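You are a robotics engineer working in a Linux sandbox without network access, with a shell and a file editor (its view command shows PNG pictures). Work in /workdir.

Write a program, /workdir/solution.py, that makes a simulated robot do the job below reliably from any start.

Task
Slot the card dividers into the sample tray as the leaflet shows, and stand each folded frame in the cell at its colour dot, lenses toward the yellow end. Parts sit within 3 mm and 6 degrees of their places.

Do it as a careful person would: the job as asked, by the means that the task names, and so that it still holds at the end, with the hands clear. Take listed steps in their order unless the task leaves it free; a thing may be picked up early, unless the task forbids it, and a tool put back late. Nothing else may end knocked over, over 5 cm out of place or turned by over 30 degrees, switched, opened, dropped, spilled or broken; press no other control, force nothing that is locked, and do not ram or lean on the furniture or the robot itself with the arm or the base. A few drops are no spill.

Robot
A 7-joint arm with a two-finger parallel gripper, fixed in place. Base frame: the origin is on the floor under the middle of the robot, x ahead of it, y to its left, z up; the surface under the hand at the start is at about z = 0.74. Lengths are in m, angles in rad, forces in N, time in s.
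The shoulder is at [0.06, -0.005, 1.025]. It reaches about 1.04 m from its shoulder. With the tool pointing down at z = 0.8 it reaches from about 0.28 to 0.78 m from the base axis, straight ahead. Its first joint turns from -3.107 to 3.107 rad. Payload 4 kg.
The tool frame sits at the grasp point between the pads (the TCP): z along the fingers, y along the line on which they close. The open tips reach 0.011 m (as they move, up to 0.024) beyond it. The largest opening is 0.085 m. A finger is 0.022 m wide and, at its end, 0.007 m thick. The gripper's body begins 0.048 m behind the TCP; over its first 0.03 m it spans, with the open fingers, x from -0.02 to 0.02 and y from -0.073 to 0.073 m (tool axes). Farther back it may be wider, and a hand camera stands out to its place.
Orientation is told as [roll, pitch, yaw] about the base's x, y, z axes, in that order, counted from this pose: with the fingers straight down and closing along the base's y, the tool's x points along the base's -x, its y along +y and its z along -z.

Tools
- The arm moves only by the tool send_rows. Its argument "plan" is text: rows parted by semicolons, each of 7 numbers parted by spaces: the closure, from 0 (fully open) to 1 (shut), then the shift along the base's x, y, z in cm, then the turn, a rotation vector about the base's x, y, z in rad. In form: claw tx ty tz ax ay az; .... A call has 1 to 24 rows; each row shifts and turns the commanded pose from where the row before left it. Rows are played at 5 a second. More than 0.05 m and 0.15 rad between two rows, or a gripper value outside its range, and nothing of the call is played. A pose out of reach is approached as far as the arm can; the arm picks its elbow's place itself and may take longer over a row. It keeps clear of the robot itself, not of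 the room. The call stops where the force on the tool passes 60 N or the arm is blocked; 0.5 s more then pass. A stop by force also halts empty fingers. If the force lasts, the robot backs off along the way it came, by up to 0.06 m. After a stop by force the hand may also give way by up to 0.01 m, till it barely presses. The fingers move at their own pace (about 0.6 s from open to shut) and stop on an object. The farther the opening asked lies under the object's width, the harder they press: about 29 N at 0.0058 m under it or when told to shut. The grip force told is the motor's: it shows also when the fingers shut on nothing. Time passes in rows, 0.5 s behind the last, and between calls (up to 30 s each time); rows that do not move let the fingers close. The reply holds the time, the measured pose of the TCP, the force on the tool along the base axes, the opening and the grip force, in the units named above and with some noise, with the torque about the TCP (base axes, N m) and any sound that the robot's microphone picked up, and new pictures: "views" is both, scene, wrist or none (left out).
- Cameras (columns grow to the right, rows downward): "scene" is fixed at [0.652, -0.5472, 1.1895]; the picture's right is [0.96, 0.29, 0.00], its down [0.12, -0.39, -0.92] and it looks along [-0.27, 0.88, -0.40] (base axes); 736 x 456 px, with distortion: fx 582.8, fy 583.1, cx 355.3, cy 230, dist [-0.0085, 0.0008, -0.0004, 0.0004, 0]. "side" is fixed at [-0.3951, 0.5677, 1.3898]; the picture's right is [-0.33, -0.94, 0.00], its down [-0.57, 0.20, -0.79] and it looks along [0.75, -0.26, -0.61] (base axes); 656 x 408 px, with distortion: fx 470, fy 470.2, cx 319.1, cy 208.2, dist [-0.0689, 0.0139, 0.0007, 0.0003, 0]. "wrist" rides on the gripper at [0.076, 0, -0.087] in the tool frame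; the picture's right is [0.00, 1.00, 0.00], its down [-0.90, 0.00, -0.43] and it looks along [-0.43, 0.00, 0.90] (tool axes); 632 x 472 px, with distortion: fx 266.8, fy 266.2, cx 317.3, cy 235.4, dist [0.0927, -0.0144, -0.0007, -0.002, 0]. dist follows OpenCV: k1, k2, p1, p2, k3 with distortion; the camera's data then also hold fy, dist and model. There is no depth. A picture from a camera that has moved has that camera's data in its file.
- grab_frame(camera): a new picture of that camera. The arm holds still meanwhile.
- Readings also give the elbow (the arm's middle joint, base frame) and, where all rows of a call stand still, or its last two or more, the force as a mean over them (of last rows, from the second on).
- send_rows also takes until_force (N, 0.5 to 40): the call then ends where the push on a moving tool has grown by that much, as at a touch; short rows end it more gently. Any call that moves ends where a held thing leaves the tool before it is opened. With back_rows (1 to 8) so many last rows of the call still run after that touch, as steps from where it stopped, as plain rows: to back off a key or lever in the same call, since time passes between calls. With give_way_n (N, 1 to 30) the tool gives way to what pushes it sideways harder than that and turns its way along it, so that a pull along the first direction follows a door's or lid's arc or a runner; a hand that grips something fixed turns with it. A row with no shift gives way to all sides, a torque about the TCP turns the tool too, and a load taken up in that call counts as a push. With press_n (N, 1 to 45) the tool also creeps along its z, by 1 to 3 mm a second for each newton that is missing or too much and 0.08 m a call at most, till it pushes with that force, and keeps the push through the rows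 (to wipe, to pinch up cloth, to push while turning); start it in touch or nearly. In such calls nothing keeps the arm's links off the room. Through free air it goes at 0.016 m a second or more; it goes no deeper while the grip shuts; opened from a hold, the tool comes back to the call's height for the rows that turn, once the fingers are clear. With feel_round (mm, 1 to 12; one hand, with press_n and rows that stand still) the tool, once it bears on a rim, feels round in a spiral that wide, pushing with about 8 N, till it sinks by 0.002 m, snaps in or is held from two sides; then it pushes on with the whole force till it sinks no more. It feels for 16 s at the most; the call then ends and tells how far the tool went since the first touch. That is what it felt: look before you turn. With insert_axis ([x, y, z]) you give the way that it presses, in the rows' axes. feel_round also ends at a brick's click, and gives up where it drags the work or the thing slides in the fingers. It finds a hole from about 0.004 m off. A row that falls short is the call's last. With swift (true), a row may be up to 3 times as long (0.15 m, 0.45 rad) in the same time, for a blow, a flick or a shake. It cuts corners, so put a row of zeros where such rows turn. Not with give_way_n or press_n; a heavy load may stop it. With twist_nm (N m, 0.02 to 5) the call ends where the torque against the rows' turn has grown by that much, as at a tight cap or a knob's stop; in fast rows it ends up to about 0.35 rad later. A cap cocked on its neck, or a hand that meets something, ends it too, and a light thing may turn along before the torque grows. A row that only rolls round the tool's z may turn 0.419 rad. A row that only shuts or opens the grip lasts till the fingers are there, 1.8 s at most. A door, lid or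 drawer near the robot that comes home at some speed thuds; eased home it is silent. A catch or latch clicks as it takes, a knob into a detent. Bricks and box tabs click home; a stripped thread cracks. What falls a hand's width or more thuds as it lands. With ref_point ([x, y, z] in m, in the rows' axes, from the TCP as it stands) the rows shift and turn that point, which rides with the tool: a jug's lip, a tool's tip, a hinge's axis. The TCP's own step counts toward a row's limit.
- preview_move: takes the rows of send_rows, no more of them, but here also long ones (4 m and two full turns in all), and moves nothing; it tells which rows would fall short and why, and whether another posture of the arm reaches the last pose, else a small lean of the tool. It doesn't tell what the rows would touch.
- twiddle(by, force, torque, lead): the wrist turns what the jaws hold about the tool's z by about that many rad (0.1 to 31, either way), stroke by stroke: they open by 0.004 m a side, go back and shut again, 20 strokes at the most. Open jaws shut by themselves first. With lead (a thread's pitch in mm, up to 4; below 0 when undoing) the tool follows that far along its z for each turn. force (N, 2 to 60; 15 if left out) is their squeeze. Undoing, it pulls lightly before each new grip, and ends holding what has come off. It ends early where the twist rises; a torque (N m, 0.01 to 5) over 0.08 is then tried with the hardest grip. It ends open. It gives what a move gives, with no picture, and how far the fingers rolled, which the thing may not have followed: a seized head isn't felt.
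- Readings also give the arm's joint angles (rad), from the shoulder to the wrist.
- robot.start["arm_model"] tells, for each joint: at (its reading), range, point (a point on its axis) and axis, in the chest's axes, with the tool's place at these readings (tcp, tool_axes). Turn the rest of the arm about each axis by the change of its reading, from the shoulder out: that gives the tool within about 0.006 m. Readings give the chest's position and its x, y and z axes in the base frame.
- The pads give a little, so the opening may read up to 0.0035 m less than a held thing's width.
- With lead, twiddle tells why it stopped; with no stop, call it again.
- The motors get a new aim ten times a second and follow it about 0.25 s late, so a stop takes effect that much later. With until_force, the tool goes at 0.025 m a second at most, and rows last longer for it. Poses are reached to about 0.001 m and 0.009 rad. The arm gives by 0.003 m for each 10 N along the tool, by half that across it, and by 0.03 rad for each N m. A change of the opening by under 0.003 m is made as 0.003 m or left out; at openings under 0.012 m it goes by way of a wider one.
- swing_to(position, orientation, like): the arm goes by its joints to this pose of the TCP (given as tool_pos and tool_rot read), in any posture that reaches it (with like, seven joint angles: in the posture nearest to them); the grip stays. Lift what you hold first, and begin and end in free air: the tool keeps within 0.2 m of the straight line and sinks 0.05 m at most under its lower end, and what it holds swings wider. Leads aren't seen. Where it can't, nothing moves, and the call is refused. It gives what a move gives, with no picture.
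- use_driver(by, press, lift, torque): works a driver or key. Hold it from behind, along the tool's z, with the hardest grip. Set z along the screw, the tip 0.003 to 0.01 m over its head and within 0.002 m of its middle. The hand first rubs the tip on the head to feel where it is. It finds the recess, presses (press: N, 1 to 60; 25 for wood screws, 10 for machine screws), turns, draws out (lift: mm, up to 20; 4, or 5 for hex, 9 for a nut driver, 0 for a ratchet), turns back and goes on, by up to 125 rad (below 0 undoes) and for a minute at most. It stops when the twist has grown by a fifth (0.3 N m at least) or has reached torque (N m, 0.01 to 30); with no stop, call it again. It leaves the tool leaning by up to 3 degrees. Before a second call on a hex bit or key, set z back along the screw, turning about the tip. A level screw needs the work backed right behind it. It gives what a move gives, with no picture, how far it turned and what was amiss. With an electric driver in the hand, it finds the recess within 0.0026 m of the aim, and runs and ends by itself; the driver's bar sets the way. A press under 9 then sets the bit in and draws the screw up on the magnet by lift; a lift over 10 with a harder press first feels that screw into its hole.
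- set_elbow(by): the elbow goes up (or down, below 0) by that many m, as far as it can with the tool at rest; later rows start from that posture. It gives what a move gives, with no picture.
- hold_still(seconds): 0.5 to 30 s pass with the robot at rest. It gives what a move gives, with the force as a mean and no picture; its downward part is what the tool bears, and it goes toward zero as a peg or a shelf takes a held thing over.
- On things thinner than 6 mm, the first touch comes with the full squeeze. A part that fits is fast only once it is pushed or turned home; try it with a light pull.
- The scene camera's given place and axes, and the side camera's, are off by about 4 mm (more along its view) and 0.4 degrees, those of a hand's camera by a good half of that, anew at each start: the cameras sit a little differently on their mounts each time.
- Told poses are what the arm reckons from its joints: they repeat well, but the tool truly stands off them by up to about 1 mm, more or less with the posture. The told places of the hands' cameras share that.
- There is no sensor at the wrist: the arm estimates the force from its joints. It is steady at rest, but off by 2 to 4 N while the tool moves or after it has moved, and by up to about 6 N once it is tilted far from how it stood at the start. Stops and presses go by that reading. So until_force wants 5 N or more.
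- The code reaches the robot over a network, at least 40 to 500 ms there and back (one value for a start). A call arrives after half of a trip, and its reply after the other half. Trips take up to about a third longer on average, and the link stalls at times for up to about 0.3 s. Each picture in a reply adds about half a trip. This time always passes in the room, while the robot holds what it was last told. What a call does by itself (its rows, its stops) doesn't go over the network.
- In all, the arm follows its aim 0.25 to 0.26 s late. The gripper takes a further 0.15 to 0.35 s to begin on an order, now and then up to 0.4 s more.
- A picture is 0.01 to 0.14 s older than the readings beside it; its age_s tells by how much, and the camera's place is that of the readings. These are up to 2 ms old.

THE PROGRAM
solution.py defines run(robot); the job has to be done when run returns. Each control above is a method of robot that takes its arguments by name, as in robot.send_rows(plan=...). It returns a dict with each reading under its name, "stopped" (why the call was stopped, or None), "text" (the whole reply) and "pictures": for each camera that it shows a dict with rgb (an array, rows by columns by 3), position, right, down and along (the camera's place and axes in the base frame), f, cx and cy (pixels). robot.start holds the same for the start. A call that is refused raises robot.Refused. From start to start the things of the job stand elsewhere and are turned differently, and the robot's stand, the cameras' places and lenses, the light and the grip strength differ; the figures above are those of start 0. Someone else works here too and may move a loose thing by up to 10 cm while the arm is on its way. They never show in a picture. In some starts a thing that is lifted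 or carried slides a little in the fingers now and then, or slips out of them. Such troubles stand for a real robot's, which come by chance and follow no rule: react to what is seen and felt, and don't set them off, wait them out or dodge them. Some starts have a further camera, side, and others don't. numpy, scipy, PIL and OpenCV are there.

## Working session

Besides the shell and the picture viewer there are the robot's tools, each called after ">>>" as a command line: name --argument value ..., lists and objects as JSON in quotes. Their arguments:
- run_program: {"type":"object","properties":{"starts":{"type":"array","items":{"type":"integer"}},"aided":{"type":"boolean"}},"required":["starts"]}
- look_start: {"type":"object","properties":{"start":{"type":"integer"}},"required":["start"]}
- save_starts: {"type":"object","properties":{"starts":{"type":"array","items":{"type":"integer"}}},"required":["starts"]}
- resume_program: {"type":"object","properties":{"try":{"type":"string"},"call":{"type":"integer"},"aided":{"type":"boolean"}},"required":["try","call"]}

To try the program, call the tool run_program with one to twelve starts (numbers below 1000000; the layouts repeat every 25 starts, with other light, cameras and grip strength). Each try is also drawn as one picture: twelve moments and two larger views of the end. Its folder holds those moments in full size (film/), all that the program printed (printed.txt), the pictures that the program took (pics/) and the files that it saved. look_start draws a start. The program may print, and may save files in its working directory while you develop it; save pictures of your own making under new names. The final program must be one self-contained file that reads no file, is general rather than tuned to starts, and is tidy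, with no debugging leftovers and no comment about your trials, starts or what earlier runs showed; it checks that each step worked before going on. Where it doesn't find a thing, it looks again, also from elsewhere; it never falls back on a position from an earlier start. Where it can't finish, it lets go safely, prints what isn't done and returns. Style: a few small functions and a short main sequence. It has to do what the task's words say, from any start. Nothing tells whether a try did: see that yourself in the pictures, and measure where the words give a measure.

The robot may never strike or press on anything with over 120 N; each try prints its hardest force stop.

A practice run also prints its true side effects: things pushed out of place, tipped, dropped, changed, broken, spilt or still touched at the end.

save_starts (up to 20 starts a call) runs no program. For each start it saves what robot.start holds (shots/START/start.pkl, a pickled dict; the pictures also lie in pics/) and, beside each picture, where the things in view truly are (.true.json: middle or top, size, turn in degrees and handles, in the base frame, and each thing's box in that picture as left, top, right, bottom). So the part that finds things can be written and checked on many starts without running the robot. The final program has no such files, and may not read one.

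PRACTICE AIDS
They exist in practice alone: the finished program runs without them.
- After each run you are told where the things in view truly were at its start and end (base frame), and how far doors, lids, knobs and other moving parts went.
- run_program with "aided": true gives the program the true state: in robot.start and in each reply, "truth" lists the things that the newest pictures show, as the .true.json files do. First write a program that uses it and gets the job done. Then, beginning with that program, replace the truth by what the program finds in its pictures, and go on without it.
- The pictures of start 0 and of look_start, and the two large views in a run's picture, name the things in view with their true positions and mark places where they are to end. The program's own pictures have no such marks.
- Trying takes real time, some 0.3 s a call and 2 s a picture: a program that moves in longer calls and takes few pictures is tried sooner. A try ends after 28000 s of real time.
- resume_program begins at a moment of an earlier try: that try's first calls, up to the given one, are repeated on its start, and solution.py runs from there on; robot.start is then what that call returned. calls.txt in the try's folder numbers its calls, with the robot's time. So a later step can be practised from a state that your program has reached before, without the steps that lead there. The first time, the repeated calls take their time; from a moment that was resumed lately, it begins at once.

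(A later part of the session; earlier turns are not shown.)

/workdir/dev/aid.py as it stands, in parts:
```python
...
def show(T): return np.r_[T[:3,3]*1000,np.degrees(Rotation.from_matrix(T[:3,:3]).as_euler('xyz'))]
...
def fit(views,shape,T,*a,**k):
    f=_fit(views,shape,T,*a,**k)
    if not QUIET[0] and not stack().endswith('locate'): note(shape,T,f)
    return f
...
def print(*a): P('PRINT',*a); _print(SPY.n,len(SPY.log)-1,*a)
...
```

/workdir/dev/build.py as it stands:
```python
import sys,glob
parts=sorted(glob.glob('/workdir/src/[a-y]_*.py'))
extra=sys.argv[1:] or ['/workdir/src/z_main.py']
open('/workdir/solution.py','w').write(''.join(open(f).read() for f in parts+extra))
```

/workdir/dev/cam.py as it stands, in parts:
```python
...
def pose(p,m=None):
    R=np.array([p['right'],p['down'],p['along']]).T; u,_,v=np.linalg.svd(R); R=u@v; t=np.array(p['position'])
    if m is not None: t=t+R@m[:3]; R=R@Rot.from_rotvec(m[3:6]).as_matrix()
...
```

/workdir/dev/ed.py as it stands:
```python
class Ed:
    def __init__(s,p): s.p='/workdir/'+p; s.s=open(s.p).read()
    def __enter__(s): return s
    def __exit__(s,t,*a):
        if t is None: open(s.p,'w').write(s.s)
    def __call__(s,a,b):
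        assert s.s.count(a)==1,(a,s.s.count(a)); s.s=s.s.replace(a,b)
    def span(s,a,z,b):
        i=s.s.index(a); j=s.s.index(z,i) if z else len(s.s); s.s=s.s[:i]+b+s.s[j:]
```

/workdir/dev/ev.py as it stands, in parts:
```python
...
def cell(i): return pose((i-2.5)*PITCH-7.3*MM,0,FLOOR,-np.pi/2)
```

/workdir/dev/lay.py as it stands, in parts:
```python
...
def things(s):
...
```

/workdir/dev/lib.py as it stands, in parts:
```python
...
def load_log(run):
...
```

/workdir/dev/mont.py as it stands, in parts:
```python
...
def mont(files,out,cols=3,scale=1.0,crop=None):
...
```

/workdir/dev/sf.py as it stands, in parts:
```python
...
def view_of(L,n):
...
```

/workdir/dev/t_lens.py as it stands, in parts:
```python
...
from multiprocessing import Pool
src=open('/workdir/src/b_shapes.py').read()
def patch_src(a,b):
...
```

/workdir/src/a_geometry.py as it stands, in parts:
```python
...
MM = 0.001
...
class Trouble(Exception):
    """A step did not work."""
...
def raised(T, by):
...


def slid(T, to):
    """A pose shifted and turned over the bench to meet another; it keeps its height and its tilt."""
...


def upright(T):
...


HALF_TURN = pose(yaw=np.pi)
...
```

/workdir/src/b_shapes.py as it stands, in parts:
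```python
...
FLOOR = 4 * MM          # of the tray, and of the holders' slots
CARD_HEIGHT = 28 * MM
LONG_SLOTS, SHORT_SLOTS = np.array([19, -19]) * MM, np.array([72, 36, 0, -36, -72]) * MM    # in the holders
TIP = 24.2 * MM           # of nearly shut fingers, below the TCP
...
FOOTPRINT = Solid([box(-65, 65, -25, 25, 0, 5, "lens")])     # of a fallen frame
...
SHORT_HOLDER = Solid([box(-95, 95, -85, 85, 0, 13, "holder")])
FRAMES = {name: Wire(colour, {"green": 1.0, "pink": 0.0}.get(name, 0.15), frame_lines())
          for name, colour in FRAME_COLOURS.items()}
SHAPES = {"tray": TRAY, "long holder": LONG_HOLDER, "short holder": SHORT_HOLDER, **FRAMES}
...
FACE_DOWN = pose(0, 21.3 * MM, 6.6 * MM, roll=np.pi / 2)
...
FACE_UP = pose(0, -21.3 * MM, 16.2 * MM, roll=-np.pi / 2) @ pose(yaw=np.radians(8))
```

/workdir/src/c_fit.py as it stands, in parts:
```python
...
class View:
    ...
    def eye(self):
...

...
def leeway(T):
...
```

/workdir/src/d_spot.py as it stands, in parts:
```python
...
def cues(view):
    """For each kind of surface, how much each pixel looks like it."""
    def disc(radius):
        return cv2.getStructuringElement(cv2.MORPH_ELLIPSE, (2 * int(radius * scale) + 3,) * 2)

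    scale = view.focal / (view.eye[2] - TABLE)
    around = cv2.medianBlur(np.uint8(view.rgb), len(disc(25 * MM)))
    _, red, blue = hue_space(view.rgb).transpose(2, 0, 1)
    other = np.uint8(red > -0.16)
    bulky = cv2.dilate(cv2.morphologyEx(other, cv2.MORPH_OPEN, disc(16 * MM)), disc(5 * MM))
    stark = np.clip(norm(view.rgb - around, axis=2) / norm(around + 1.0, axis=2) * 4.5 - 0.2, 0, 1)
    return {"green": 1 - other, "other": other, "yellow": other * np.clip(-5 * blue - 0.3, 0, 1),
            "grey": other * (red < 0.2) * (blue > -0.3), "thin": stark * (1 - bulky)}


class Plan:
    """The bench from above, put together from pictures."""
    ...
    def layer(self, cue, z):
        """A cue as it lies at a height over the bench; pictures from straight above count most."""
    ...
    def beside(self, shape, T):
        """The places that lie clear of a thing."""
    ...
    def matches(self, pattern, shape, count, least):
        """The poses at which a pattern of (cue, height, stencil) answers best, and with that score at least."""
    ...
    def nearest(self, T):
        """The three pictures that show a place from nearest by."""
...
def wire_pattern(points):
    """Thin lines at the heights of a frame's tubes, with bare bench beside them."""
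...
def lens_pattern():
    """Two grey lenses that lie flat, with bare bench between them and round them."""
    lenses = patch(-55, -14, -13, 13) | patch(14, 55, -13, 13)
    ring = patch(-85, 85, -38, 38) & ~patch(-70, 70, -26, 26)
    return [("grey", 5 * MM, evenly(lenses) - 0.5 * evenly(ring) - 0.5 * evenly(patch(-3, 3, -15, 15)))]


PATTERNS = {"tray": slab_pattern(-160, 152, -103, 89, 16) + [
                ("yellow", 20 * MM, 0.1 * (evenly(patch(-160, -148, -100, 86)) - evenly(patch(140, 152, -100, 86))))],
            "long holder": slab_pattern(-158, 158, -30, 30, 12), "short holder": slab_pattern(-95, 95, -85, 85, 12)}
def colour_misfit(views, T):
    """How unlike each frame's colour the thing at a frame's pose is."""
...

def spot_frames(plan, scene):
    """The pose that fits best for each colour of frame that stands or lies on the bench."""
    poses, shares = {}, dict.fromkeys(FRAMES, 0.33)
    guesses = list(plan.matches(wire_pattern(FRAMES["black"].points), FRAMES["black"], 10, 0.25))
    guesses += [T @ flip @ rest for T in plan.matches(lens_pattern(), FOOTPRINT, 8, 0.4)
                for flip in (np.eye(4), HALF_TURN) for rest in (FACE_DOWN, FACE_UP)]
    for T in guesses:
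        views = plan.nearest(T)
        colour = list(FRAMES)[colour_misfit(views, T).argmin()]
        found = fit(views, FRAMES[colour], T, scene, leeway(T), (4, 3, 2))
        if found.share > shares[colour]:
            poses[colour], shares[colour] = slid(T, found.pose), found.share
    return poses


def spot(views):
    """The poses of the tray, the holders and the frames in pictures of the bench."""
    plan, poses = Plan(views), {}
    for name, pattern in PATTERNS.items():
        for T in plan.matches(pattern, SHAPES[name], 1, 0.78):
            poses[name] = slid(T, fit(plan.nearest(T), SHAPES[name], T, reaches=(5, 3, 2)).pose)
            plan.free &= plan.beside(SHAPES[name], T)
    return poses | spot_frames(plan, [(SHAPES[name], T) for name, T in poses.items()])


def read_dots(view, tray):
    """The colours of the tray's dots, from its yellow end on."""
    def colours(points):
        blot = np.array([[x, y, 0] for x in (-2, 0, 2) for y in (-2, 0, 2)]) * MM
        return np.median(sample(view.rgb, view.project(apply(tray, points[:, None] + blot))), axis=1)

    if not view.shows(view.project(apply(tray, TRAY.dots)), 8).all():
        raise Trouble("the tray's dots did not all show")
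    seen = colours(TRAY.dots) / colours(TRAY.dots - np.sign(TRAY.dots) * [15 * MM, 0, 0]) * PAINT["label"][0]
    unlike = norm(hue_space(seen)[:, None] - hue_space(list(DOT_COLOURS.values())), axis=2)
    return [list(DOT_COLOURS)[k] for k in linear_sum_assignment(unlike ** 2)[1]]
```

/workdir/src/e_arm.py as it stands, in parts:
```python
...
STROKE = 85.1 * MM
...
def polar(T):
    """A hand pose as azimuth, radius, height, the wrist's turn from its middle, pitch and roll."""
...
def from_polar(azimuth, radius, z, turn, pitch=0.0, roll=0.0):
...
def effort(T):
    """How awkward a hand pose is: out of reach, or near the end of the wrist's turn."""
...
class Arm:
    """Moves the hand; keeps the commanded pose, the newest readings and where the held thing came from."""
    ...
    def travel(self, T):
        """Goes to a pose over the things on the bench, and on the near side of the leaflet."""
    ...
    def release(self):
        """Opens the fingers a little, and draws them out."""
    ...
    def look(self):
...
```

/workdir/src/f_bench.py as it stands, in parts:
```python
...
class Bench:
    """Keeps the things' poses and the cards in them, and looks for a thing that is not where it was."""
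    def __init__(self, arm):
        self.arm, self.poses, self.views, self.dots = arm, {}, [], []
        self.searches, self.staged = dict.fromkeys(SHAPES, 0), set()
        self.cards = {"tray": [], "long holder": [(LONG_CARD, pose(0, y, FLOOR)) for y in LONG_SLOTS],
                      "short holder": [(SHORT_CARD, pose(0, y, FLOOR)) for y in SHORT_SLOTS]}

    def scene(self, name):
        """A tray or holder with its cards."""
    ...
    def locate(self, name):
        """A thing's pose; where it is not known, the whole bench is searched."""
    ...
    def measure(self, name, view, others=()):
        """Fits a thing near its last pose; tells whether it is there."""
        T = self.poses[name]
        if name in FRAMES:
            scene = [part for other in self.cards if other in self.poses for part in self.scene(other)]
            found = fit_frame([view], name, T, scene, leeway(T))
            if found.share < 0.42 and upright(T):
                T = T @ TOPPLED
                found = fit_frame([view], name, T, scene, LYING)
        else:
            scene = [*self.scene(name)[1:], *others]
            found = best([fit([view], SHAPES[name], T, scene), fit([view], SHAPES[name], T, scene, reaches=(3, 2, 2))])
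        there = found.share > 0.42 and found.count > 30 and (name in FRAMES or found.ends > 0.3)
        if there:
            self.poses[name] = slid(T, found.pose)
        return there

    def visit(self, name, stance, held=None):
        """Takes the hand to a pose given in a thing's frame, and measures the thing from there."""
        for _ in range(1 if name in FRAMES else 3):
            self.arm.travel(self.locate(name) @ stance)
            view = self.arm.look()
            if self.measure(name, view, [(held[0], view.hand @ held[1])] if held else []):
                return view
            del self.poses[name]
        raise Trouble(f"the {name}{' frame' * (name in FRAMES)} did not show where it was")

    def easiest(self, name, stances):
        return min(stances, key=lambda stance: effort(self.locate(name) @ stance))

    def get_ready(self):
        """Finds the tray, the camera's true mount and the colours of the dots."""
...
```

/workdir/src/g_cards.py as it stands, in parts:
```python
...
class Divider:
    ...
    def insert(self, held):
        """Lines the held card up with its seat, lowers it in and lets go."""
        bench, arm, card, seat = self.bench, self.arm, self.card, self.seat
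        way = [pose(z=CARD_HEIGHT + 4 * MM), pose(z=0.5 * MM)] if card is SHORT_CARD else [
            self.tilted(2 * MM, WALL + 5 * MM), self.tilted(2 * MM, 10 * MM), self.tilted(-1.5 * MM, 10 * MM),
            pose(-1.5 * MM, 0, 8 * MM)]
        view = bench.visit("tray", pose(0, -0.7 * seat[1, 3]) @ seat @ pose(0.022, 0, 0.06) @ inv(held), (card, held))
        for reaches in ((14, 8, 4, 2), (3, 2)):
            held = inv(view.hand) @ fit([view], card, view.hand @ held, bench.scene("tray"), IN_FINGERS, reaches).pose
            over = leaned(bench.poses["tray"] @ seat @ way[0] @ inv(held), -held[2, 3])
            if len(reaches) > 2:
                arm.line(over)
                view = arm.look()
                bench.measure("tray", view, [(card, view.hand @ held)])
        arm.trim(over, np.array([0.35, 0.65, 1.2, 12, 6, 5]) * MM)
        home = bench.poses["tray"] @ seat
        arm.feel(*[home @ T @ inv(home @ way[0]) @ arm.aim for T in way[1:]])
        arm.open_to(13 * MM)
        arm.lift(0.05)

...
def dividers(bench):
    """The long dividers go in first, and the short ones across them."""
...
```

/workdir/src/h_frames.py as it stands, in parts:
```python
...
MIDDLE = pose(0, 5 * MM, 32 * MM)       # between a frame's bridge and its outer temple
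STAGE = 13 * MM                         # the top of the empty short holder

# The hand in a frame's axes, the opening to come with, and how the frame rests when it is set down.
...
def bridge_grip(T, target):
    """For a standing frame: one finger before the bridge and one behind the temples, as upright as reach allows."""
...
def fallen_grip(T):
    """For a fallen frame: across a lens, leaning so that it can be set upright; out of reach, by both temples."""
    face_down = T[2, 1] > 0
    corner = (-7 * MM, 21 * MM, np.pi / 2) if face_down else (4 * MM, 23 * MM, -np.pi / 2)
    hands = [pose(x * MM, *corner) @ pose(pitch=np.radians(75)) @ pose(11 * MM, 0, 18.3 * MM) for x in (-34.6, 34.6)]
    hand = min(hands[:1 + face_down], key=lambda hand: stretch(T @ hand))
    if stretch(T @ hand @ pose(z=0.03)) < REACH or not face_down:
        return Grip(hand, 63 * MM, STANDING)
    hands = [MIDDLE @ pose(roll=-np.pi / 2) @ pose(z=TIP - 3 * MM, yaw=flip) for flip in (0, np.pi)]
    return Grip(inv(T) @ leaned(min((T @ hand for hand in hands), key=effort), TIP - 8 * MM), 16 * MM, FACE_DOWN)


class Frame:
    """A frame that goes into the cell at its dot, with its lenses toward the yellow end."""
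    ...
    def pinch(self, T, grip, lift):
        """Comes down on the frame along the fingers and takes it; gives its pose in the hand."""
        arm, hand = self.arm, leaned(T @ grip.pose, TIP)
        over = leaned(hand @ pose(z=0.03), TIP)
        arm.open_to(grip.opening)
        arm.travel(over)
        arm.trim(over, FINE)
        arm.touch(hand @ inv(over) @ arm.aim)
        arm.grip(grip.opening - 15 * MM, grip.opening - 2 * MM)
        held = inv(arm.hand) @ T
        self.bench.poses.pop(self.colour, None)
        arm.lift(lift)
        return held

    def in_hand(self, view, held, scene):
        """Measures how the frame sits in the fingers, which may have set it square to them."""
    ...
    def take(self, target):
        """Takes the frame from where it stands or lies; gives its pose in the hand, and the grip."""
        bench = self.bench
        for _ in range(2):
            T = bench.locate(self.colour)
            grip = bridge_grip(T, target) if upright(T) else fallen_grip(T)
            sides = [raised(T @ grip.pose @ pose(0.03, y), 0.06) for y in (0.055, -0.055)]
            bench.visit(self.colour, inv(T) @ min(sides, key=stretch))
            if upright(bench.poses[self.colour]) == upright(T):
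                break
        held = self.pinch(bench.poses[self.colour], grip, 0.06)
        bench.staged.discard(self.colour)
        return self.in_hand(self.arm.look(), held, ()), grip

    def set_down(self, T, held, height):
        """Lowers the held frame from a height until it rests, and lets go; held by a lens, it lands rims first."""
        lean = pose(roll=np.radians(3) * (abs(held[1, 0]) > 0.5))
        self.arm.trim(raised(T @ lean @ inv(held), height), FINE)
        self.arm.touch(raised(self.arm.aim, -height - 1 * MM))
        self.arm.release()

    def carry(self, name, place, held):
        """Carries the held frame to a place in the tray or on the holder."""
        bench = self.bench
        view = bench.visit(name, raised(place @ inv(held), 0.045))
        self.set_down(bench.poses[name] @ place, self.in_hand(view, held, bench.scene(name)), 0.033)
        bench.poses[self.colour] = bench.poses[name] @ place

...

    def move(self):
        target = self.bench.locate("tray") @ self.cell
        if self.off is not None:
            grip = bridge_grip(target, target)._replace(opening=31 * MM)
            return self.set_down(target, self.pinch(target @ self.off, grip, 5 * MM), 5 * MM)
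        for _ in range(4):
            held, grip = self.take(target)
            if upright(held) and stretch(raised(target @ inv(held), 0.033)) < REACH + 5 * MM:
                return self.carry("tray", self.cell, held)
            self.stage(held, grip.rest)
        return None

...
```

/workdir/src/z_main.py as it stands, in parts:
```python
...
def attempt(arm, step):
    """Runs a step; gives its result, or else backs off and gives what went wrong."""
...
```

```bash
cd /workdir/dev; python3 - <<'E'
from ed import Ed
with Ed('src/f_bench.py') as r:
    r("self.searches, self.staged = dict.fromkeys(SHAPES, 0), set()","self.searches = dict.fromkeys(SHAPES, 0)")
    r('''        """Fits a thing near its last pose; tells whether it is there."""
        T = self.poses[name]
''','''        """Fits a thing near its last pose; tells whether it is there, and else forgets that pose."""
        T = self.poses[name]
''')
    r('''            self.poses[name] = slid(T, found.pose)
        return there
''','''            self.poses[name] = slid(T, found.pose)
        else:
            del self.poses[name]
        return there
''')
    r.span("    def visit(","    def easiest",'''    def visit(self, name, stance, held=None):
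        """Takes the hand to a pose given in the tray's or a holder's frame, and measures that from there."""
        for _ in range(3):
            self.arm.travel(self.locate(name) @ stance)
            view = self.arm.look()
            if self.measure(name, view, [(held[0], view.hand @ held[1])] if held else []):
                return view
        raise Trouble(f"the {name} did not show where it was")

''')
with Ed('src/g_cards.py') as r:
    r('''                bench.measure("tray", view, [(card, view.hand @ held)])
''','''                if not bench.measure("tray", view, [(card, view.hand @ held)]):
                    raise Trouble("the tray did not show where it was")
''')
with Ed('src/h_frames.py') as r:
    r('''STAGE = 13 * MM                         # the top of the empty short holder
''','')
    r("(-7 * MM, 21 * MM, np.pi / 2)","(-7 * MM, 20.5 * MM, np.pi / 2)")
    r("np.radians(75)","np.radians(74)")
    r("np.radians(3) * (abs(held","np.radians(4) * (abs(held")
    r("        self.bench.poses.pop(self.colour, None)\n","")
    r.span("        bench = self.bench\n        for _ in range(2):","    def set_down",'''        bench, arm = self.bench, self.arm
        for _ in range(3):
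            T = bench.locate(self.colour)
            grip = bridge_grip(T, target) if upright(T) else fallen_grip(T)
            arm.travel(min((raised(T @ grip.pose @ pose(0.03, y), 0.06) for y in (0.055, -0.055)), key=stretch))
            if bench.measure(self.colour, arm.look()) and upright(bench.poses[self.colour]) == upright(T):
                held = self.pinch(bench.poses[self.colour], grip, 0.06)
                return self.in_hand(arm.look(), held, ()), grip
        raise Trouble("it did not show where it was")

''')
    r('''        self.arm.release()

''','''        self.arm.release()
        self.bench.poses[self.colour] = T

''')
    r.span("    def carry(","    def move(self)",'''    def carry(self, held):
        """Carries the held frame into its cell."""
        bench = self.bench
        view = bench.visit("tray", raised(self.cell @ inv(held), 0.045))
        self.set_down(bench.poses["tray"] @ self.cell, self.in_hand(view, held, bench.scene("tray")), 0.033)

    def stage(self, held, rest):
        """Sets the held frame on the empty short holder, with the hand over the edge, to take it afresh."""
        bench, arm, holder = self.bench, self.arm, self.bench.locate("short holder")
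        others = [T for colour, T in bench.poses.items() if colour in FRAMES and colour != self.colour]
        if bench.cards["short holder"] or any(on_holder(T, holder) for T in others):
            raise Trouble("there is no free place to set it down")
        places = [holder @ pose(z=HOLDER_TOP, yaw=yaw) @ pose(0, 25 * MM) @ rest for yaw in np.radians(range(0, 360, 3))]
        T = min(places, key=lambda T: effort(raised(T @ inv(held), 0.045)) + abs(polar(T @ inv(held))[3]))
        arm.travel(raised(T @ inv(held), 0.045))
        self.set_down(T, self.in_hand(arm.look(), held, bench.scene("short holder")), 0.033)

''')
    r('self.carry("tray", self.cell, held)','self.carry(held)')
with Ed('src/b_shapes.py') as r:
    r("CARD_HEIGHT = 28 * MM\n","CARD_HEIGHT, HOLDER_TOP = 28 * MM, 13 * MM\n")
    r.s+='''

def on_holder(T, holder):
    low, high, _ = SHORT_HOLDER.boxes[0]
    return (abs(inv(holder) @ T)[:2, 3] < high[:2]).all()
'''
    r("    low, high, _ = SHORT_HOLDER.boxes[0]\n    return (abs(inv(holder) @ T)[:2, 3] < high[:2]).all()","    return (abs(inv(holder) @ T)[:2, 3] < SHORT_HOLDER.boxes[0][1][:2]).all()")
with Ed('src/d_spot.py') as r:
    r('''    around = cv2.medianBlur(np.uint8(view.rgb), len(disc(25 * MM)))
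''','')
    r('''    scale = view.focal /''','''    def stark(radius):
        around = cv2.medianBlur(np.uint8(view.rgb), len(disc(radius)))
        return np.clip(norm(view.rgb - around, axis=2) / norm(around + 1.0, axis=2) * 4.5 - 0.2, 0, 1)

    scale = view.focal /''')
    r('''    stark = np.clip(norm(view.rgb - around, axis=2) / norm(around + 1.0, axis=2) * 4.5 - 0.2, 0, 1)
''','')
    r('''"grey": other * (red < 0.2) * (blue > -0.3), "thin": stark * (1 - bulky)}''','''"lens": other * stark(55 * MM), "thin": stark(25 * MM) * (1 - bulky)}''')
    r('[("grey", 5 * MM','[("lens", 7 * MM')
    r("Two grey lenses that lie flat, with bare bench between them and round them.","Two tinted lenses that lie flat, with nothing between them or round them.")
    r.span("def spot_frames","def read_dots",'''def spot_frames(plan, things):
    """The pose that fits best for each colour of frame that stands on the bench, or lies on it or the holder."""
    poses, shares = {}, dict.fromkeys(FRAMES, 0.33)
    guesses = list(plan.matches(wire_pattern(FRAMES["black"].points), FRAMES["black"], 10, 0.25))
    for T in plan.matches(lens_pattern(), FOOTPRINT, 8, 0.3):
        T = raised(T, HOLDER_TOP * ("short holder" in things and on_holder(T, things["short holder"])))
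        guesses += [T @ flip @ rest for flip in (np.eye(4), HALF_TURN) for rest in (FACE_DOWN, FACE_UP)]
    for T in guesses:
        views = plan.nearest(T)
        colour = list(FRAMES)[colour_misfit(views, T).argmin()]
        found = fit(views, FRAMES[colour], T, [(SHAPES[name], things[name]) for name in things], leeway(T), (4, 3, 2))
        if found.share > shares[colour]:
            poses[colour], shares[colour] = slid(T, found.pose), found.share
    return poses


def spot(views):
    """The poses of the tray, the holders and the frames in pictures of the bench."""
    plan, poses = Plan(views), {}
    for name, pattern in PATTERNS.items():
        for T in plan.matches(pattern, SHAPES[name], 1, 0.78):
            poses[name] = slid(T, fit(plan.nearest(T), SHAPES[name], T, reaches=(5, 3, 2)).pose)
            plan.free &= plan.beside(SHAPES[name], T) | (name == "short holder")
    return poses | spot_frames(plan, poses)


''')
E
grep -n "SEARCH" ../runs/017_start15/log.txt; cat > t_x.py <<'E'
from sf import *
ims=[]
for run,a in (('014',13),('014',31),('017',34),('017',44),('017',52),('016',39)):
    L=load_log(glob.glob(f'/workdir/runs/{run}*')[0]); views=[view_of(L,n) for n in range(a,a+8)]
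    print(run,a,{k:show(T).round().astype(int)[[0,1,2,3,5]].tolist() for k,T in spot(views).items() if k in FRAMES})
    plan=Plan(views); ims.append(cv2.cvtColor(np.uint8(plan.layer('lens',7*MM)*255),cv2.COLOR_GRAY2BGR))
    print('    ',[ (int(T[0,3]*1000),int(T[1,3]*1000)) for T in plan.matches(lens_pattern(),FOOTPRINT,8,.3)])
mont(ims,'/workdir/v/m.jpg',3)
E
python3 t_x.py
```

```text
2:22 8 PRINT SEARCH get_ready/locate 8 ['black', 'blue', 'pink', 'brown']
7:28 11 PRINT SEARCH get_ready 8 ['black', 'blue', 'pink', 'brown']
91:173 41 PRINT SEARCH stage/locate 4 ['pink']
104:205 51 PRINT SEARCH take/locate 6 ['black', 'blue', 'pink']
106:224 59 PRINT SEARCH take/locate 7 ['black', 'blue', 'pink', 'green']
115:257 70 PRINT SEARCH stage/carry/visit/locate 5 ['black', 'blue']
014 13 {'red': [522, 115, 740, 0, -136], 'black': [625, 235, 747, 90, 42], 'blue': [657, 21, 747, 90, -47], 'brown': [803, 106, 756, -90, -76], 'pink': [685, 360, 747, 90, 95]}
     [(168, 389), (635, 222), (643, 9), (823, 109), (700, 362), (688, 282), (643, 272), (583, 164)]
014 31 {'red': [523, 115, 740, 0, -136], 'blue': [658, 22, 747, 90, -47], 'brown': [809, 107, 747, 90, 100], 'pink': [685, 360, 747, 90, 95], 'black': [625, 234, 747, 90, 43]}
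     [(823, 107), (700, 359), (178, 399), (643, 9), (635, 222), (688, 279), (580, 167), (640, 272)]
017 34 {'pink': [627, 235, 747, 90, 41]}
     [(166, 389), (636, 221), (643, 269), (601, -45), (108, 399), (-26, 521), (346, 534), (346, 136)]
017 44 {'black': [627, 236, 747, 90, 40], 'pink': [685, 360, 747, 90, 96], 'blue': [601, -29, 747, 90, -16]}
     [(636, 220), (169, 390), (699, 360), (596, -46), (691, 283), (644, 270), (729, 435), (579, 213)]
017 52 {'pink': [685, 359, 747, 90, 96], 'black': [627, 233, 747, 90, 41], 'blue': [601, -29, 747, 90, -16]}
     [(699, 359), (644, 214), (179, 399), (597, -47), (689, 279), (159, 377), (644, 269), (729, 429)]
016 39 {'pink': [692, 360, 747, 90, 97], 'blue': [619, 12, 747, 90, -55], 'black': [507, 462, 747, 90, 112]}
     [(169, 389), (706, 361), (604, 4), (484, 481), (734, 434), (109, 399), (531, 471), (466, 506)]
```

View /workdir/v/m.jpg

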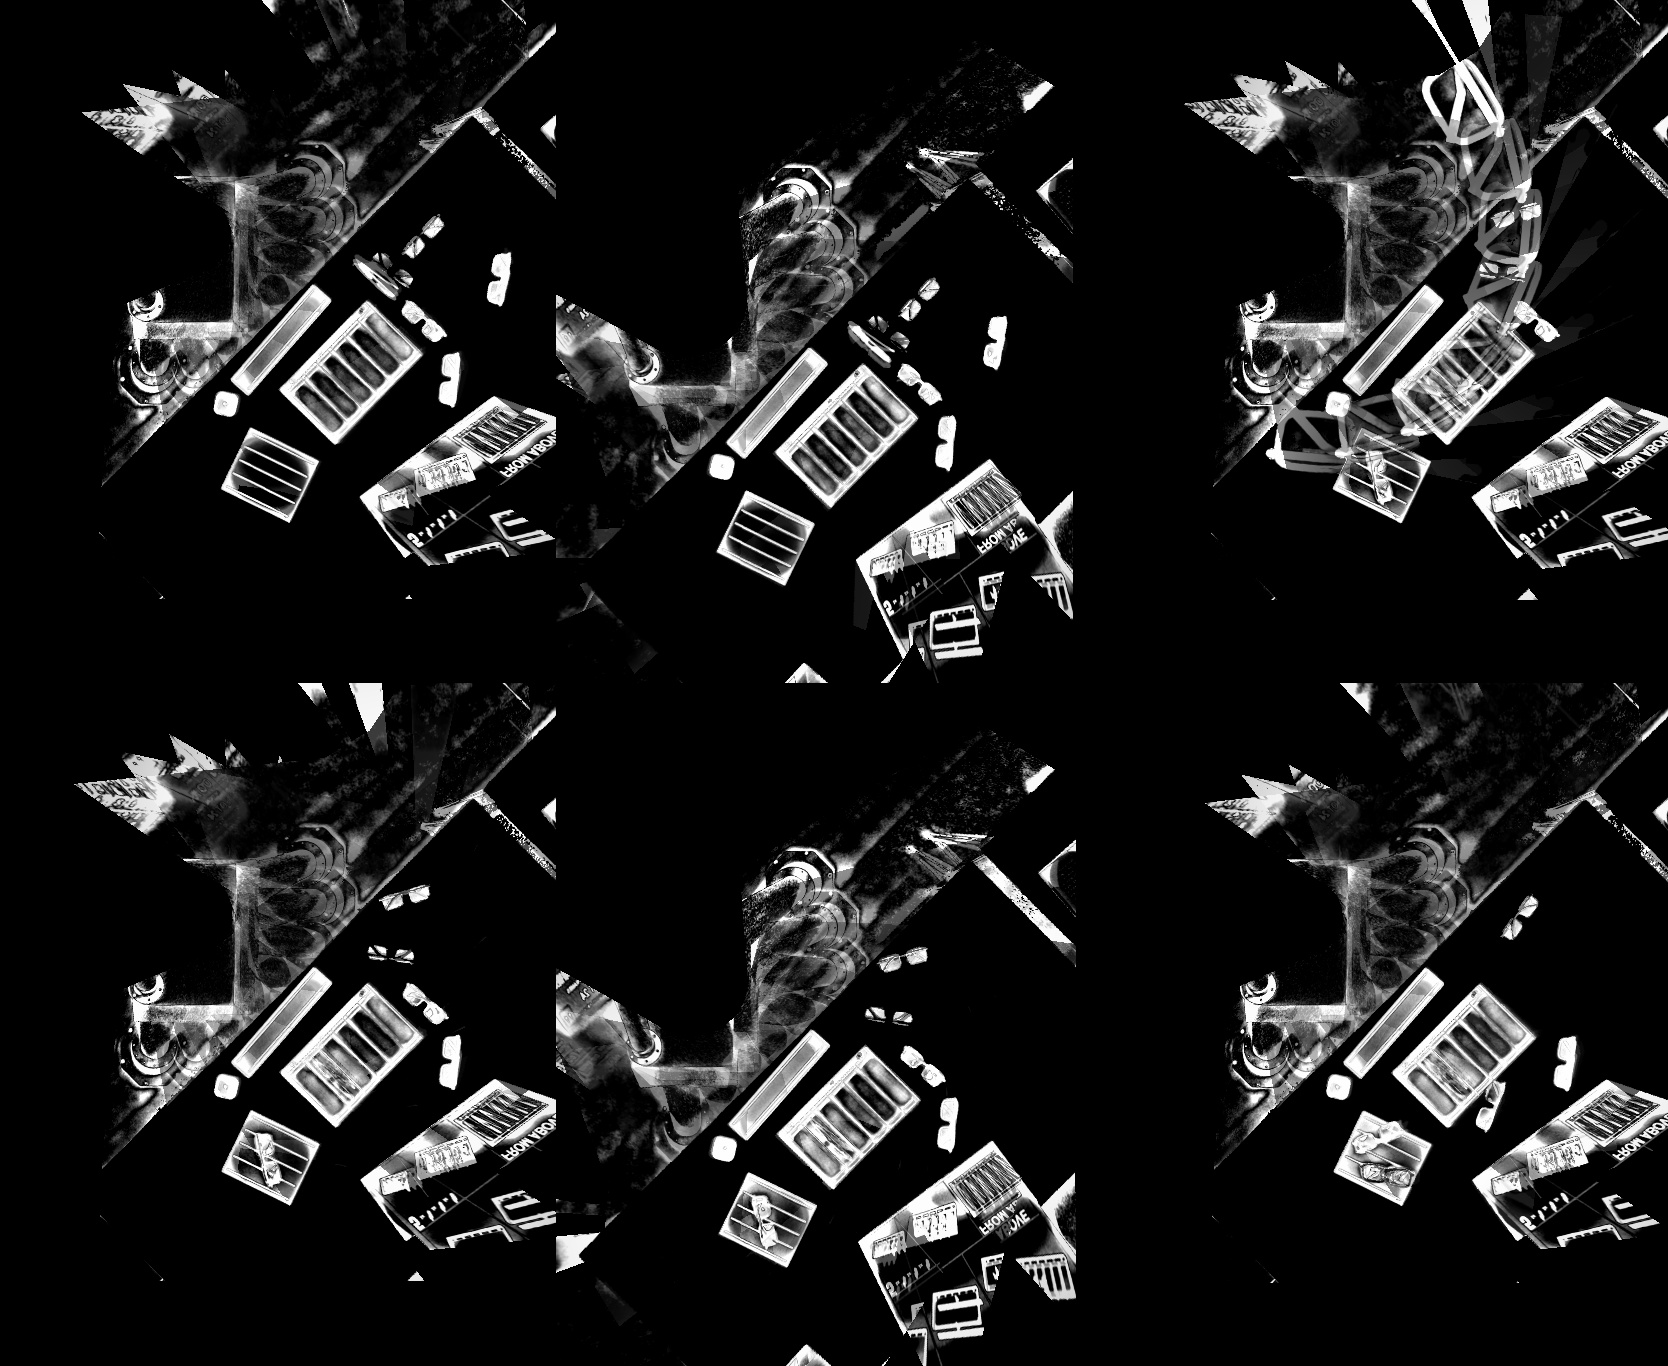

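```bash
cd /workdir/dev; python3 - <<'E'
from ed import Ed
with Ed('src/d_spot.py') as r:
    r.span("    def stark(radius)","    scale = view.focal","")
    r("    _, red, blue =","    around = cv2.medianBlur(np.uint8(view.rgb), len(disc(25 * MM)))\n    _, red, blue =")
    r('''    return {"green": 1''','''    stark = np.clip(norm(view.rgb - around, axis=2) / norm(around + 1.0, axis=2) * 4.5 - 0.2, 0, 1)
    return {"green": 1''')
    r('''"lens": other * stark(55 * MM), "thin": stark(25 * MM) * (1 - bulky)}''','''"grey": other * (red < 0.2) * (blue > -0.3), "thin": stark * (1 - bulky)}''')
    r('[("lens", 7 * MM','[("grey", 5 * MM')
    r("Two tinted lenses that lie flat, with nothing between them or round them.","Two grey lenses that lie flat, with bare bench between them and round them.")
    r.span("def spot_frames","def read_dots",'''def spot_frames(plan, scene):
    """The pose that fits best for each colour of frame that stands or lies on the bench."""
    poses, shares = {}, dict.fromkeys(FRAMES, 0.33)
    guesses = list(plan.matches(wire_pattern(FRAMES["black"].points), FRAMES["black"], 10, 0.25))
    guesses += [T @ flip @ rest for T in plan.matches(lens_pattern(), FOOTPRINT, 8, 0.3)
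                for flip in (np.eye(4), HALF_TURN) for rest in (FACE_DOWN, FACE_UP)]
    for T in guesses:
        views = plan.nearest(T)
        colour = list(FRAMES)[colour_misfit(views, T).argmin()]
        found = fit(views, FRAMES[colour], T, scene, leeway(T), (4, 3, 2))
        if found.share > shares[colour]:
            poses[colour], shares[colour] = slid(T, found.pose), found.share
    return poses


def spot(views):
    """The poses of the tray, the holders and the frames in pictures of the bench."""
    plan, poses = Plan(views), {}
    for name, pattern in PATTERNS.items():
        for T in plan.matches(pattern, SHAPES[name], 1, 0.78):
            poses[name] = slid(T, fit(plan.nearest(T), SHAPES[name], T, reaches=(5, 3, 2)).pose)
            plan.free &= plan.beside(SHAPES[name], T)
    return poses | spot_frames(plan, [(SHAPES[name], T) for name, T in poses.items()])


''')
E
cat > t_x.py <<'E'
from sf import *
for run,a in (('014',13),('017',44),('017',52),('016',39)):
    L=load_log(glob.glob(f'/workdir/runs/{run}*')[0]); views=[view_of(L,n) for n in range(a,a+8)]
    print(run,a,{k:show(T).round().astype(int)[[0,1,2,3,5]].tolist() for k,T in spot(views).items() if k in FRAMES})
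E
python3 t_x.py; cd ..; cat > dev/x_right.py <<'E'

def _run(robot):
    arm = Arm(robot); bench = Bench(arm)
    bench.cards = {"tray": [(d.card, d.seat) for d in dividers(bench)], "long holder": [], "short holder": []}
    arm.claw = 1 - arm.width / STROKE
    arm.travel(from_polar(0.3, 0.55, 0.95, 0))
    bench.get_ready()
    for c in ("black", "red", "brown", "blue", "pink", "green"):
        f = Frame(bench, c, list(FRAMES).index(c))
        for _ in range(2):
            r = attempt(arm, f.move), attempt(arm, f.is_home); print(c, r)
            if r[1][0]: break
E
python3 dev/build.py src/z_main.py dev/aid.py dev/x_right.py
```

```text
014 13 {'red': [522, 115, 740, 0, -136], 'black': [625, 235, 747, 90, 42], 'blue': [657, 21, 747, 90, -47], 'brown': [810, 107, 747, 90, 100], 'pink': [685, 360, 747, 90, 95]}
017 44 {'black': [624, 237, 756, -90, -138], 'blue': [601, -29, 747, 90, -16], 'pink': [685, 360, 747, 90, 96]}
017 52 {'black': [627, 234, 747, 90, 41], 'blue': [601, -29, 747, 90, -16], 'pink': [685, 359, 747, 90, 96], 'green': [560, 71, 747, 90, -171]}
016 39 {'black': [506, 462, 747, 90, 111], 'blue': [619, 12, 747, 90, -55], 'pink': [692, 360, 747, 90, 98]}
```

>>> resume_program --try "013_start15" --call 327 --aided true

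```text
start 15: the program ran to its end; ended at 1448 s after 425 calls; force stops 0; side effects: none; picture: runs/019_start15/film.png
truly, at the start (base frame, m): sample tray middle [0.459, 0.345, 0.75], turned -46.0 degrees; long card divider middle [0.269, 0.252, 0.758], turned -49.0 degrees; long card divider middle [0.298, 0.277, 0.758], turned -49.0 degrees; short card divider middle [0.223, 0.667, 0.758], turned 26.0 degrees; short card divider middle [0.239, 0.635, 0.758], turned 26.0 degrees; short card divider middle [0.255, 0.602, 0.758], turned 26.0 degrees; short card divider middle [0.27, 0.57, 0.758], turned 26.0 degrees; short card divider middle [0.286, 0.537, 0.758], turned 26.0 degrees; sample frame middle [0.621, 0.241, 0.761], turned 40.0 degrees; sample frame middle [0.517, 0.117, 0.761], turned -147.0 degrees; sample frame middle [0.808, 0.116, 0.761], turned 90.0 degrees; sample frame middle [0.667, 0.003, 0.761], turned -73.0 degrees; sample frame middle [0.688, 0.357, 0.761], turned 104.0 degrees; sample frame middle [0.576, 0.064, 0.761], turned -142.0 degrees; steel test ball middle [0.146, 0.425, 0.752], turned -77.0 degrees; odds tin middle [0.146, 0.425, 0.749], turned -77.0 degrees
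truly, at the end (base frame, m): sample tray middle [0.459, 0.344, 0.75], turned -46.0 degrees; long card divider middle [0.52, 0.398, 0.758], turned 134.0 degrees; long card divider middle [0.414, 0.294, 0.758], turned 134.0 degrees; short card divider middle [0.536, 0.275, 0.758], turned 44.0 degrees; short card divider middle [0.501, 0.311, 0.758], turned 44.0 degrees; short card divider middle [0.467, 0.346, 0.758], turned 44.0 degrees; short card divider middle [0.432, 0.381, 0.758], turned 44.0 degrees; short card divider middle [0.397, 0.417, 0.758], turned 44.0 degrees; sample frame middle [0.376, 0.441, 0.765], turned -135.0 degrees; sample frame middle [0.411, 0.405, 0.765], turned -135.0 degrees; sample frame middle [0.23, 0.654, 0.76], turned 153.0 degrees; sample frame middle [0.48, 0.333, 0.765], turned -135.0 degrees; sample frame middle [0.708, 0.363, 0.747], turned 96.0 degrees; sample frame middle [0.235, 0.54, 0.76], turned 167.0 degrees; left temple middle [0.493, 0.325, 0.77], turned to 8.0 degrees (shut 8.0, open 90.0); right temple middle [0.481, 0.327, 0.77], turned to 0.0 degrees (shut 0.0, open 90.0)
truly, parts that move: left temple turns from 8 (shut) to 90 (open) degrees: 8 at the start, 8 to 15.6 on the way, 8 at the end; right temple turns from 0 (shut) to 90 (open) degrees: -0 at the start, -0 to 1.2 on the way, 0 at the end; left temple turns from 8 (shut) to 90 (open) degrees: 8.1 at the start, 8.1 to 8.1 on the way, 8.1 at the end; left temple turns from 8 (shut) to 90 (open) degrees: 8 at the start, 8 to 8 on the way, 8 at the end; left temple turns from 8 (shut) to 90 (open) degrees: 8 at the start, 8 to 8 on the way, 8 at the end; left temple turns from 8 (shut) to 90 (open) degrees: 8 at the start, 8 to 8 on the way, 8 at the end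; left temple turns from 8 (shut) to 90 (open) degrees: 15.6 at the start, 15.6 to 15.6 on the way, 15.6 at the end; left temple turns from 8 (shut) to 90 (open) degrees: 8 at the start, 8 to 8 on the way, 8 at the end
22 8 SEARCH get_ready/locate 8 ['black', 'blue', 'pink', 'brown']
28 11 SEARCH get_ready 8 ['black', 'blue', 'pink', 'brown']
40 14 STAGE black frame
68 19 black ((None, None), (np.True_, None))
88 23 red ((None, None), (np.True_, None))
100 25 STAGE brown frame
121 28 STAGE brown frame
125 29 TROUBLE stage/set_down/trim it slipped out of the fingers
129 30 brown ((None, 'it slipped out of the fingers'), (False, None))
149 39 SEARCH take/locate 6 ['blue', 'pink', 'black']
168 47 SEARCH take/locate 6 ['blue', 'pink', 'black']
187 55 SEARCH take/locate 7 ['black', 'blue', 'pink', 'green']
187 55 TROUBLE take/locate the brown frame was not found
191 56 brown ((None, 'the brown frame was not found'), (False, None))
201 58 STAGE blue frame
230 63 blue ((None, None), (np.True_, None))
242 65 STAGE pink frame
247 66 TROUBLE stage/set_down/touch something was in the way
255 67 pink ((None, 'something was in the way'), (False, None))
267 69 STAGE pink frame
273 70 TROUBLE stage/set_down/touch something was in the way
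281 71 pink ((None, 'something was in the way'), (False, None))
293 73 STAGE green frame
323 83 SEARCH take/locate 4 ['pink']
342 91 SEARCH take/locate 4 ['pink']
361 99 SEARCH take/locate 4 ['pink']
361 99 TROUBLE take/locate the green frame was not found
365 100 green ((None, 'the green frame was not found'), (False, None))
383 108 SEARCH take/locate 4 ['pink']
402 116 SEARCH take/locate 5 ['pink']
421 124 SEARCH take/locate 4 ['pink']
421 124 TROUBLE take/locate the green frame was not found
425 125 green ((None, 'the green frame was not found'), (False, None))
TILTED sample frame [0.23, 0.654, 0.76] 153.0 90 [0.753, 0.766]
TILTED sample frame [0.708, 0.363, 0.747] 96.0 90 [0.74, 0.753]
TILTED sample frame [0.235, 0.54, 0.76] 167.0 90 [0.753, 0.766]
again ['brown frame', 'pink frame', 'green frame'] dots True pics 126 calls 425 time 1447.4
```

```bash
cd /workdir; grep -v "SPOT\| tray \|SEARCH" runs/019_start15/log.txt | cut -c1-200 | grep -v " red \|is_home" | head -90; cd dev; python3 sf.py 019 15,16,29,61,74,75 1.2
```

```text
30 12 MOVE black frame
32 13 take black 0.83 0.76 145 d [ 0.03  0.26  0.68 -0.94  0.37 -0.1 ] true -1.5 -0.3 -0.7 yaw 0.1 tilt 90
37 13 take/pinch/touch z 20.6 F [1.5, 0.4, 0.3] w 62.9 None 
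38 13 take/pinch/grip/open_to z 21.4 F [-0.3, 0.2, 2.2] w 60.3 None 
40 14 take/in_hand black 0.64 0.46 116 d [ 0.68 -0.67 -0.82 -2.31 -1.35  0.55] true -1.7 0.6 0.1 yaw -0.6 tilt 90
40 14 PRINT STAGE black frame
43 15 stage/in_hand black 0.75 0.64 130 d [-0.34  0.98  0.51  1.43  0.68 -0.68] true -0.1 -1.2 -1.6 yaw -0.2 tilt 2
46 15 stage/set_down/touch z 31.1 F [-0.9, -0.9, 2.3] w 60.1 None 
51 16 take black 0.74 0.88 207 d [ 1.75 -1.66 -0.3  -0.07 -0.02  1.1 ] true -0.2 1.5 0.3 yaw -0.1 tilt 0
56 16 take/pinch/touch z 59.7 F [0.5, 3.4, -1.7] w 32.3 None 
57 16 take/pinch/grip/open_to z 59.4 F [0.4, 3.4, -1.6] w 23.9 None 
59 17 take/in_hand black 0.92 0.50 322 d [ 0.1  -0.28  0.17  1.3  -0.48  1.64] true 0.3 0.9 -0.0 yaw 0.2 tilt 2
61 18 carry/in_hand black 0.85 0.50 298 d [ 0.38  0.02 -0.39  0.19 -0.35  0.17] true 0.6 0.9 0.1 yaw 0.1 tilt 1
64 18 carry/set_down/touch z 50.3 F [2.4, -0.4, -0.1] w 23.9 None 
68 19 HOME black frame True
68 19 PRINT black ((None, None), (np.True_, None))
75 20 take/pinch/touch z 46.3 F [0.0, 0.5, -1.4] w 32.3 None 
76 20 take/pinch/grip/open_to z 46.3 F [0.2, 1.2, -1.6] w 23.9 None 
84 22 carry/set_down/touch z 51.2 F [1.7, 2.3, 1.2] w 23.9 None 
88 23 MOVE brown frame
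91 24 take brown 0.73 0.68 282 d [ 0.11  0.54 -0.65  0.17  0.18 -0.25] true -0.2 -0.5 -1.4 yaw 0.3 tilt 90
97 24 take/pinch/touch z 32.3 F [0.7, 1.2, -2.1] w 15.5 None 
98 24 take/pinch/grip/open_to z 37.3 F [0.9, 0.1, 0.6] w 6.4 None 
100 25 take/in_hand brown 0.68 0.68 181 d [  0.26   0.19   3.83 -12.3   -0.1   -0.28] true -0.1 -12.9 17.5 yaw 0.6 tilt 78
100 25 take/in_hand brown 0.68 0.69 183 d [ 0.29  3.32  3.47 -5.93 -0.09 -0.24] true -0.2 -12.9 17.5 yaw 0.5 tilt 78
100 25 take/in_hand brown 0.68 0.68 182 d [ 0.32  6.43  3.45  0.49 -0.07 -0.22] true -0.2 -12.8 17.5 yaw 0.5 tilt 78
100 25 PRINT STAGE brown frame
103 26 stage/in_hand brown 0.65 0.61 172 d [-0.26 -0.65 -0.02 -0.55 -0.18 -0.01] true 1.1 -2.1 -0.9 yaw -0.2 tilt 91
108 26 stage/set_down/touch z 45.8 F [-1.1, -1.7, 2.3] w 6.0 None 
112 27 take brown 0.62 0.55 266 d [-0.11  1.11  0.47 -0.63  0.01 -0.07] true 0.7 -1.1 -1.2 yaw 0.1 tilt 90
118 27 take/pinch/touch z 33.3 F [0.6, 2.4, 0.0] w 63.6 None 
119 27 take/pinch/grip/open_to z 34.6 F [-0.2, 1.7, 2.8] w 59.2 None 
121 28 take/in_hand brown 0.62 0.67 202 d [ 0.75  1.12  0.79 -0.52 -0.06 -1.07] true 0.6 -2.7 -1.3 yaw 1.0 tilt 90
121 28 PRINT STAGE brown frame
124 29 stage/in_hand brown 0.07 0.09 23 d [ 1.87 -3.37 -0.81  2.97 -6.38  0.95] true -3.2 -5.6 -52.8 yaw 8.0 tilt 69
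125 29 stage/set_down/trim z 68.5 F [-0.8, -0.3, -2.1] w 0.0 stopped in row 1: the held thing left the tool; the commanded pose is now the measured one 
125 29 PRINT TROUBLE stage/set_down/trim it slipped out of the fingers
129 30 HOME brown frame False
129 30 PRINT brown ((None, 'it slipped out of the fingers'), (False, None))
129 30 MOVE brown frame
132 31 take brown 0.05 0.03 21 d [ 4.7  -1.2  -2.09  0.19 -1.54  0.4 ] true -22.8 1.7 93.2 yaw -2.2 tilt 90
187 55 PRINT TROUBLE take/locate the brown frame was not found
191 56 HOME brown frame False
191 56 PRINT brown ((None, 'the brown frame was not found'), (False, None))
191 56 MOVE blue frame
193 57 take blue 0.68 0.67 300 d [-0.26  0.48  0.34 -0.54  0.04  0.27] true -1.6 -0.5 0.9 yaw -0.3 tilt 90
198 57 take/pinch/touch z 20.4 F [-1.4, 1.0, -0.7] w 62.9 None 
199 57 take/pinch/grip/open_to z 21.7 F [-1.0, 0.9, 1.1] w 59.6 None 
201 58 take/in_hand blue 0.63 0.67 224 d [-0.42  0.98  0.2  -0.46  0.14  0.24] true -1.5 -1.7 0.3 yaw -0.3 tilt 90
201 58 PRINT STAGE blue frame
204 59 stage/in_hand blue 0.51 0.45 199 d [ 2.29 -1.99  2.87  1.5  -2.82 -1.19] true -1.7 -0.5 -3.4 yaw 0.2 tilt 3
207 59 stage/set_down/touch z 30.9 F [-2.1, -1.8, 7.5] w 57.3 None 
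212 60 take blue 0.83 0.78 326 d [-0.51 -3.85 -0.23 -0.08 -0.01  1.12] true -0.4 2.1 0.2 yaw -0.1 tilt 0
217 60 take/pinch/touch z 59.9 F [1.3, 1.5, -2.6] w 32.8 None 
218 60 take/pinch/grip/open_to z 59.8 F [1.5, 1.3, -2.6] w 24.4 None 
220 61 take/in_hand blue 0.95 0.85 340 d [ 0.48 -0.29  0.48  2.19 -0.72  1.03] true 0.2 0.4 -0.8 yaw -0.2 tilt 2
222 62 carry/in_hand blue 0.90 0.77 320 d [ 0.36  0.04 -0.59  0.01 -0.68  0.38] true 0.5 0.9 -0.7 yaw -0.0 tilt 1
226 62 carry/set_down/touch z 50.9 F [3.6, 0.8, 2.2] w 23.9 None 
230 63 HOME blue frame True
230 63 PRINT blue ((None, None), (np.True_, None))
230 63 MOVE pink frame
233 64 take pink 0.57 0.64 197 d [-0.94  1.4  -0.83 -0.1   0.61  0.06] true -0.3 -1.4 -0.7 yaw -0.1 tilt 90
239 64 take/pinch/touch z 32.6 F [0.1, 0.5, -0.7] w 15.5 None 
240 64 take/pinch/grip/open_to z 34.1 F [0.5, 1.5, 1.0] w 6.0 None 
242 65 take/in_hand pink 0.59 0.52 156 d [-0.46 -0.2   0.53 -3.71  0.5  -0.44] true -0.1 -10.2 19.6 yaw -0.2 tilt 84
242 65 take/in_hand pink 0.59 0.53 158 d [-0.47  1.27  0.31 -1.01  0.53 -0.43] true -0.1 -10.2 19.6 yaw -0.2 tilt 84
242 65 take/in_hand pink 0.59 0.52 156 d [-0.47  2.78  0.17  1.7   0.55 -0.41] true -0.1 -10.2 19.6 yaw -0.2 tilt 84
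242 65 PRINT STAGE pink frame
244 66 stage/in_hand pink 0.50 0.36 134 d [ 0.08 -0.28  0.15 -0.86  0.31 -0.17] true -0.3 -1.0 -0.2 yaw 0.0 tilt 89
247 66 stage/set_down/touch/feel z 69.7 F [0.9, 0.0, -0.9] w 6.0 stopped in row 5: the force on the tool changed by as much as was asked; the commanded pose now lies on the ro 
247 66 PRINT TROUBLE stage/set_down/touch something was in the way
255 67 HOME pink frame False
255 67 PRINT pink ((None, 'something was in the way'), (False, None))
255 67 MOVE pink frame
258 68 take pink 0.58 0.65 213 d [-0.56  1.61  1.25  0.15  0.38  0.01] true -0.3 -1.6 0.0 yaw -0.0 tilt 90
264 68 take/pinch/touch z 33.1 F [1.5, -0.4, -1.2] w 16.0 None 
265 68 take/pinch/grip/open_to z 34.7 F [1.6, 0.7, 0.8] w 6.0 None 
267 69 take/in_hand pink 0.60 0.53 162 d [-0.35 -0.49  0.28 -4.43  0.06 -0.24] true -0.3 -9.7 20.2 yaw -0.4 tilt 84
267 69 take/in_hand pink 0.60 0.52 162 d [-0.35  0.99  0.06 -1.8   0.08 -0.22] true -0.3 -9.7 20.2 yaw -0.4 tilt 84
267 69 take/in_hand pink 0.61 0.53 163 d [-0.35  2.45 -0.11  0.83  0.1  -0.24] true -0.3 -9.7 20.2 yaw -0.4 tilt 84
267 69 PRINT STAGE pink frame
269 70 stage/in_hand pink 0.57 0.47 154 d [ 0.08 -0.07  0.18  0.7   0.14 -0.2 ] true -0.3 -0.9 -0.5 yaw 0.8 tilt 90
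273 70 stage/set_down/touch/feel z 70.3 F [1.2, 0.0, -2.4] w 6.0 stopped in row 6: the force on the tool changed by as much as was asked; the commanded pose now lies on the ro 
273 70 PRINT TROUBLE stage/set_down/touch something was in the way
281 71 HOME pink frame False
281 71 PRINT pink ((None, 'something was in the way'), (False, None))
281 71 MOVE green frame
284 72 take green 0.60 0.57 255 d [ 0.62  1.45  1.61 -0.7   0.03 -0.09] true 0.2 -1.4 -0.9 yaw 0.1 tilt 90
290 72 take/pinch/touch z 20.3 F [2.4, 1.7, 0.6] w 63.1 None 
291 72 take/pinch/grip/open_to z 21.6 F [3.0, 1.8, 3.1] w 60.1 None 
```

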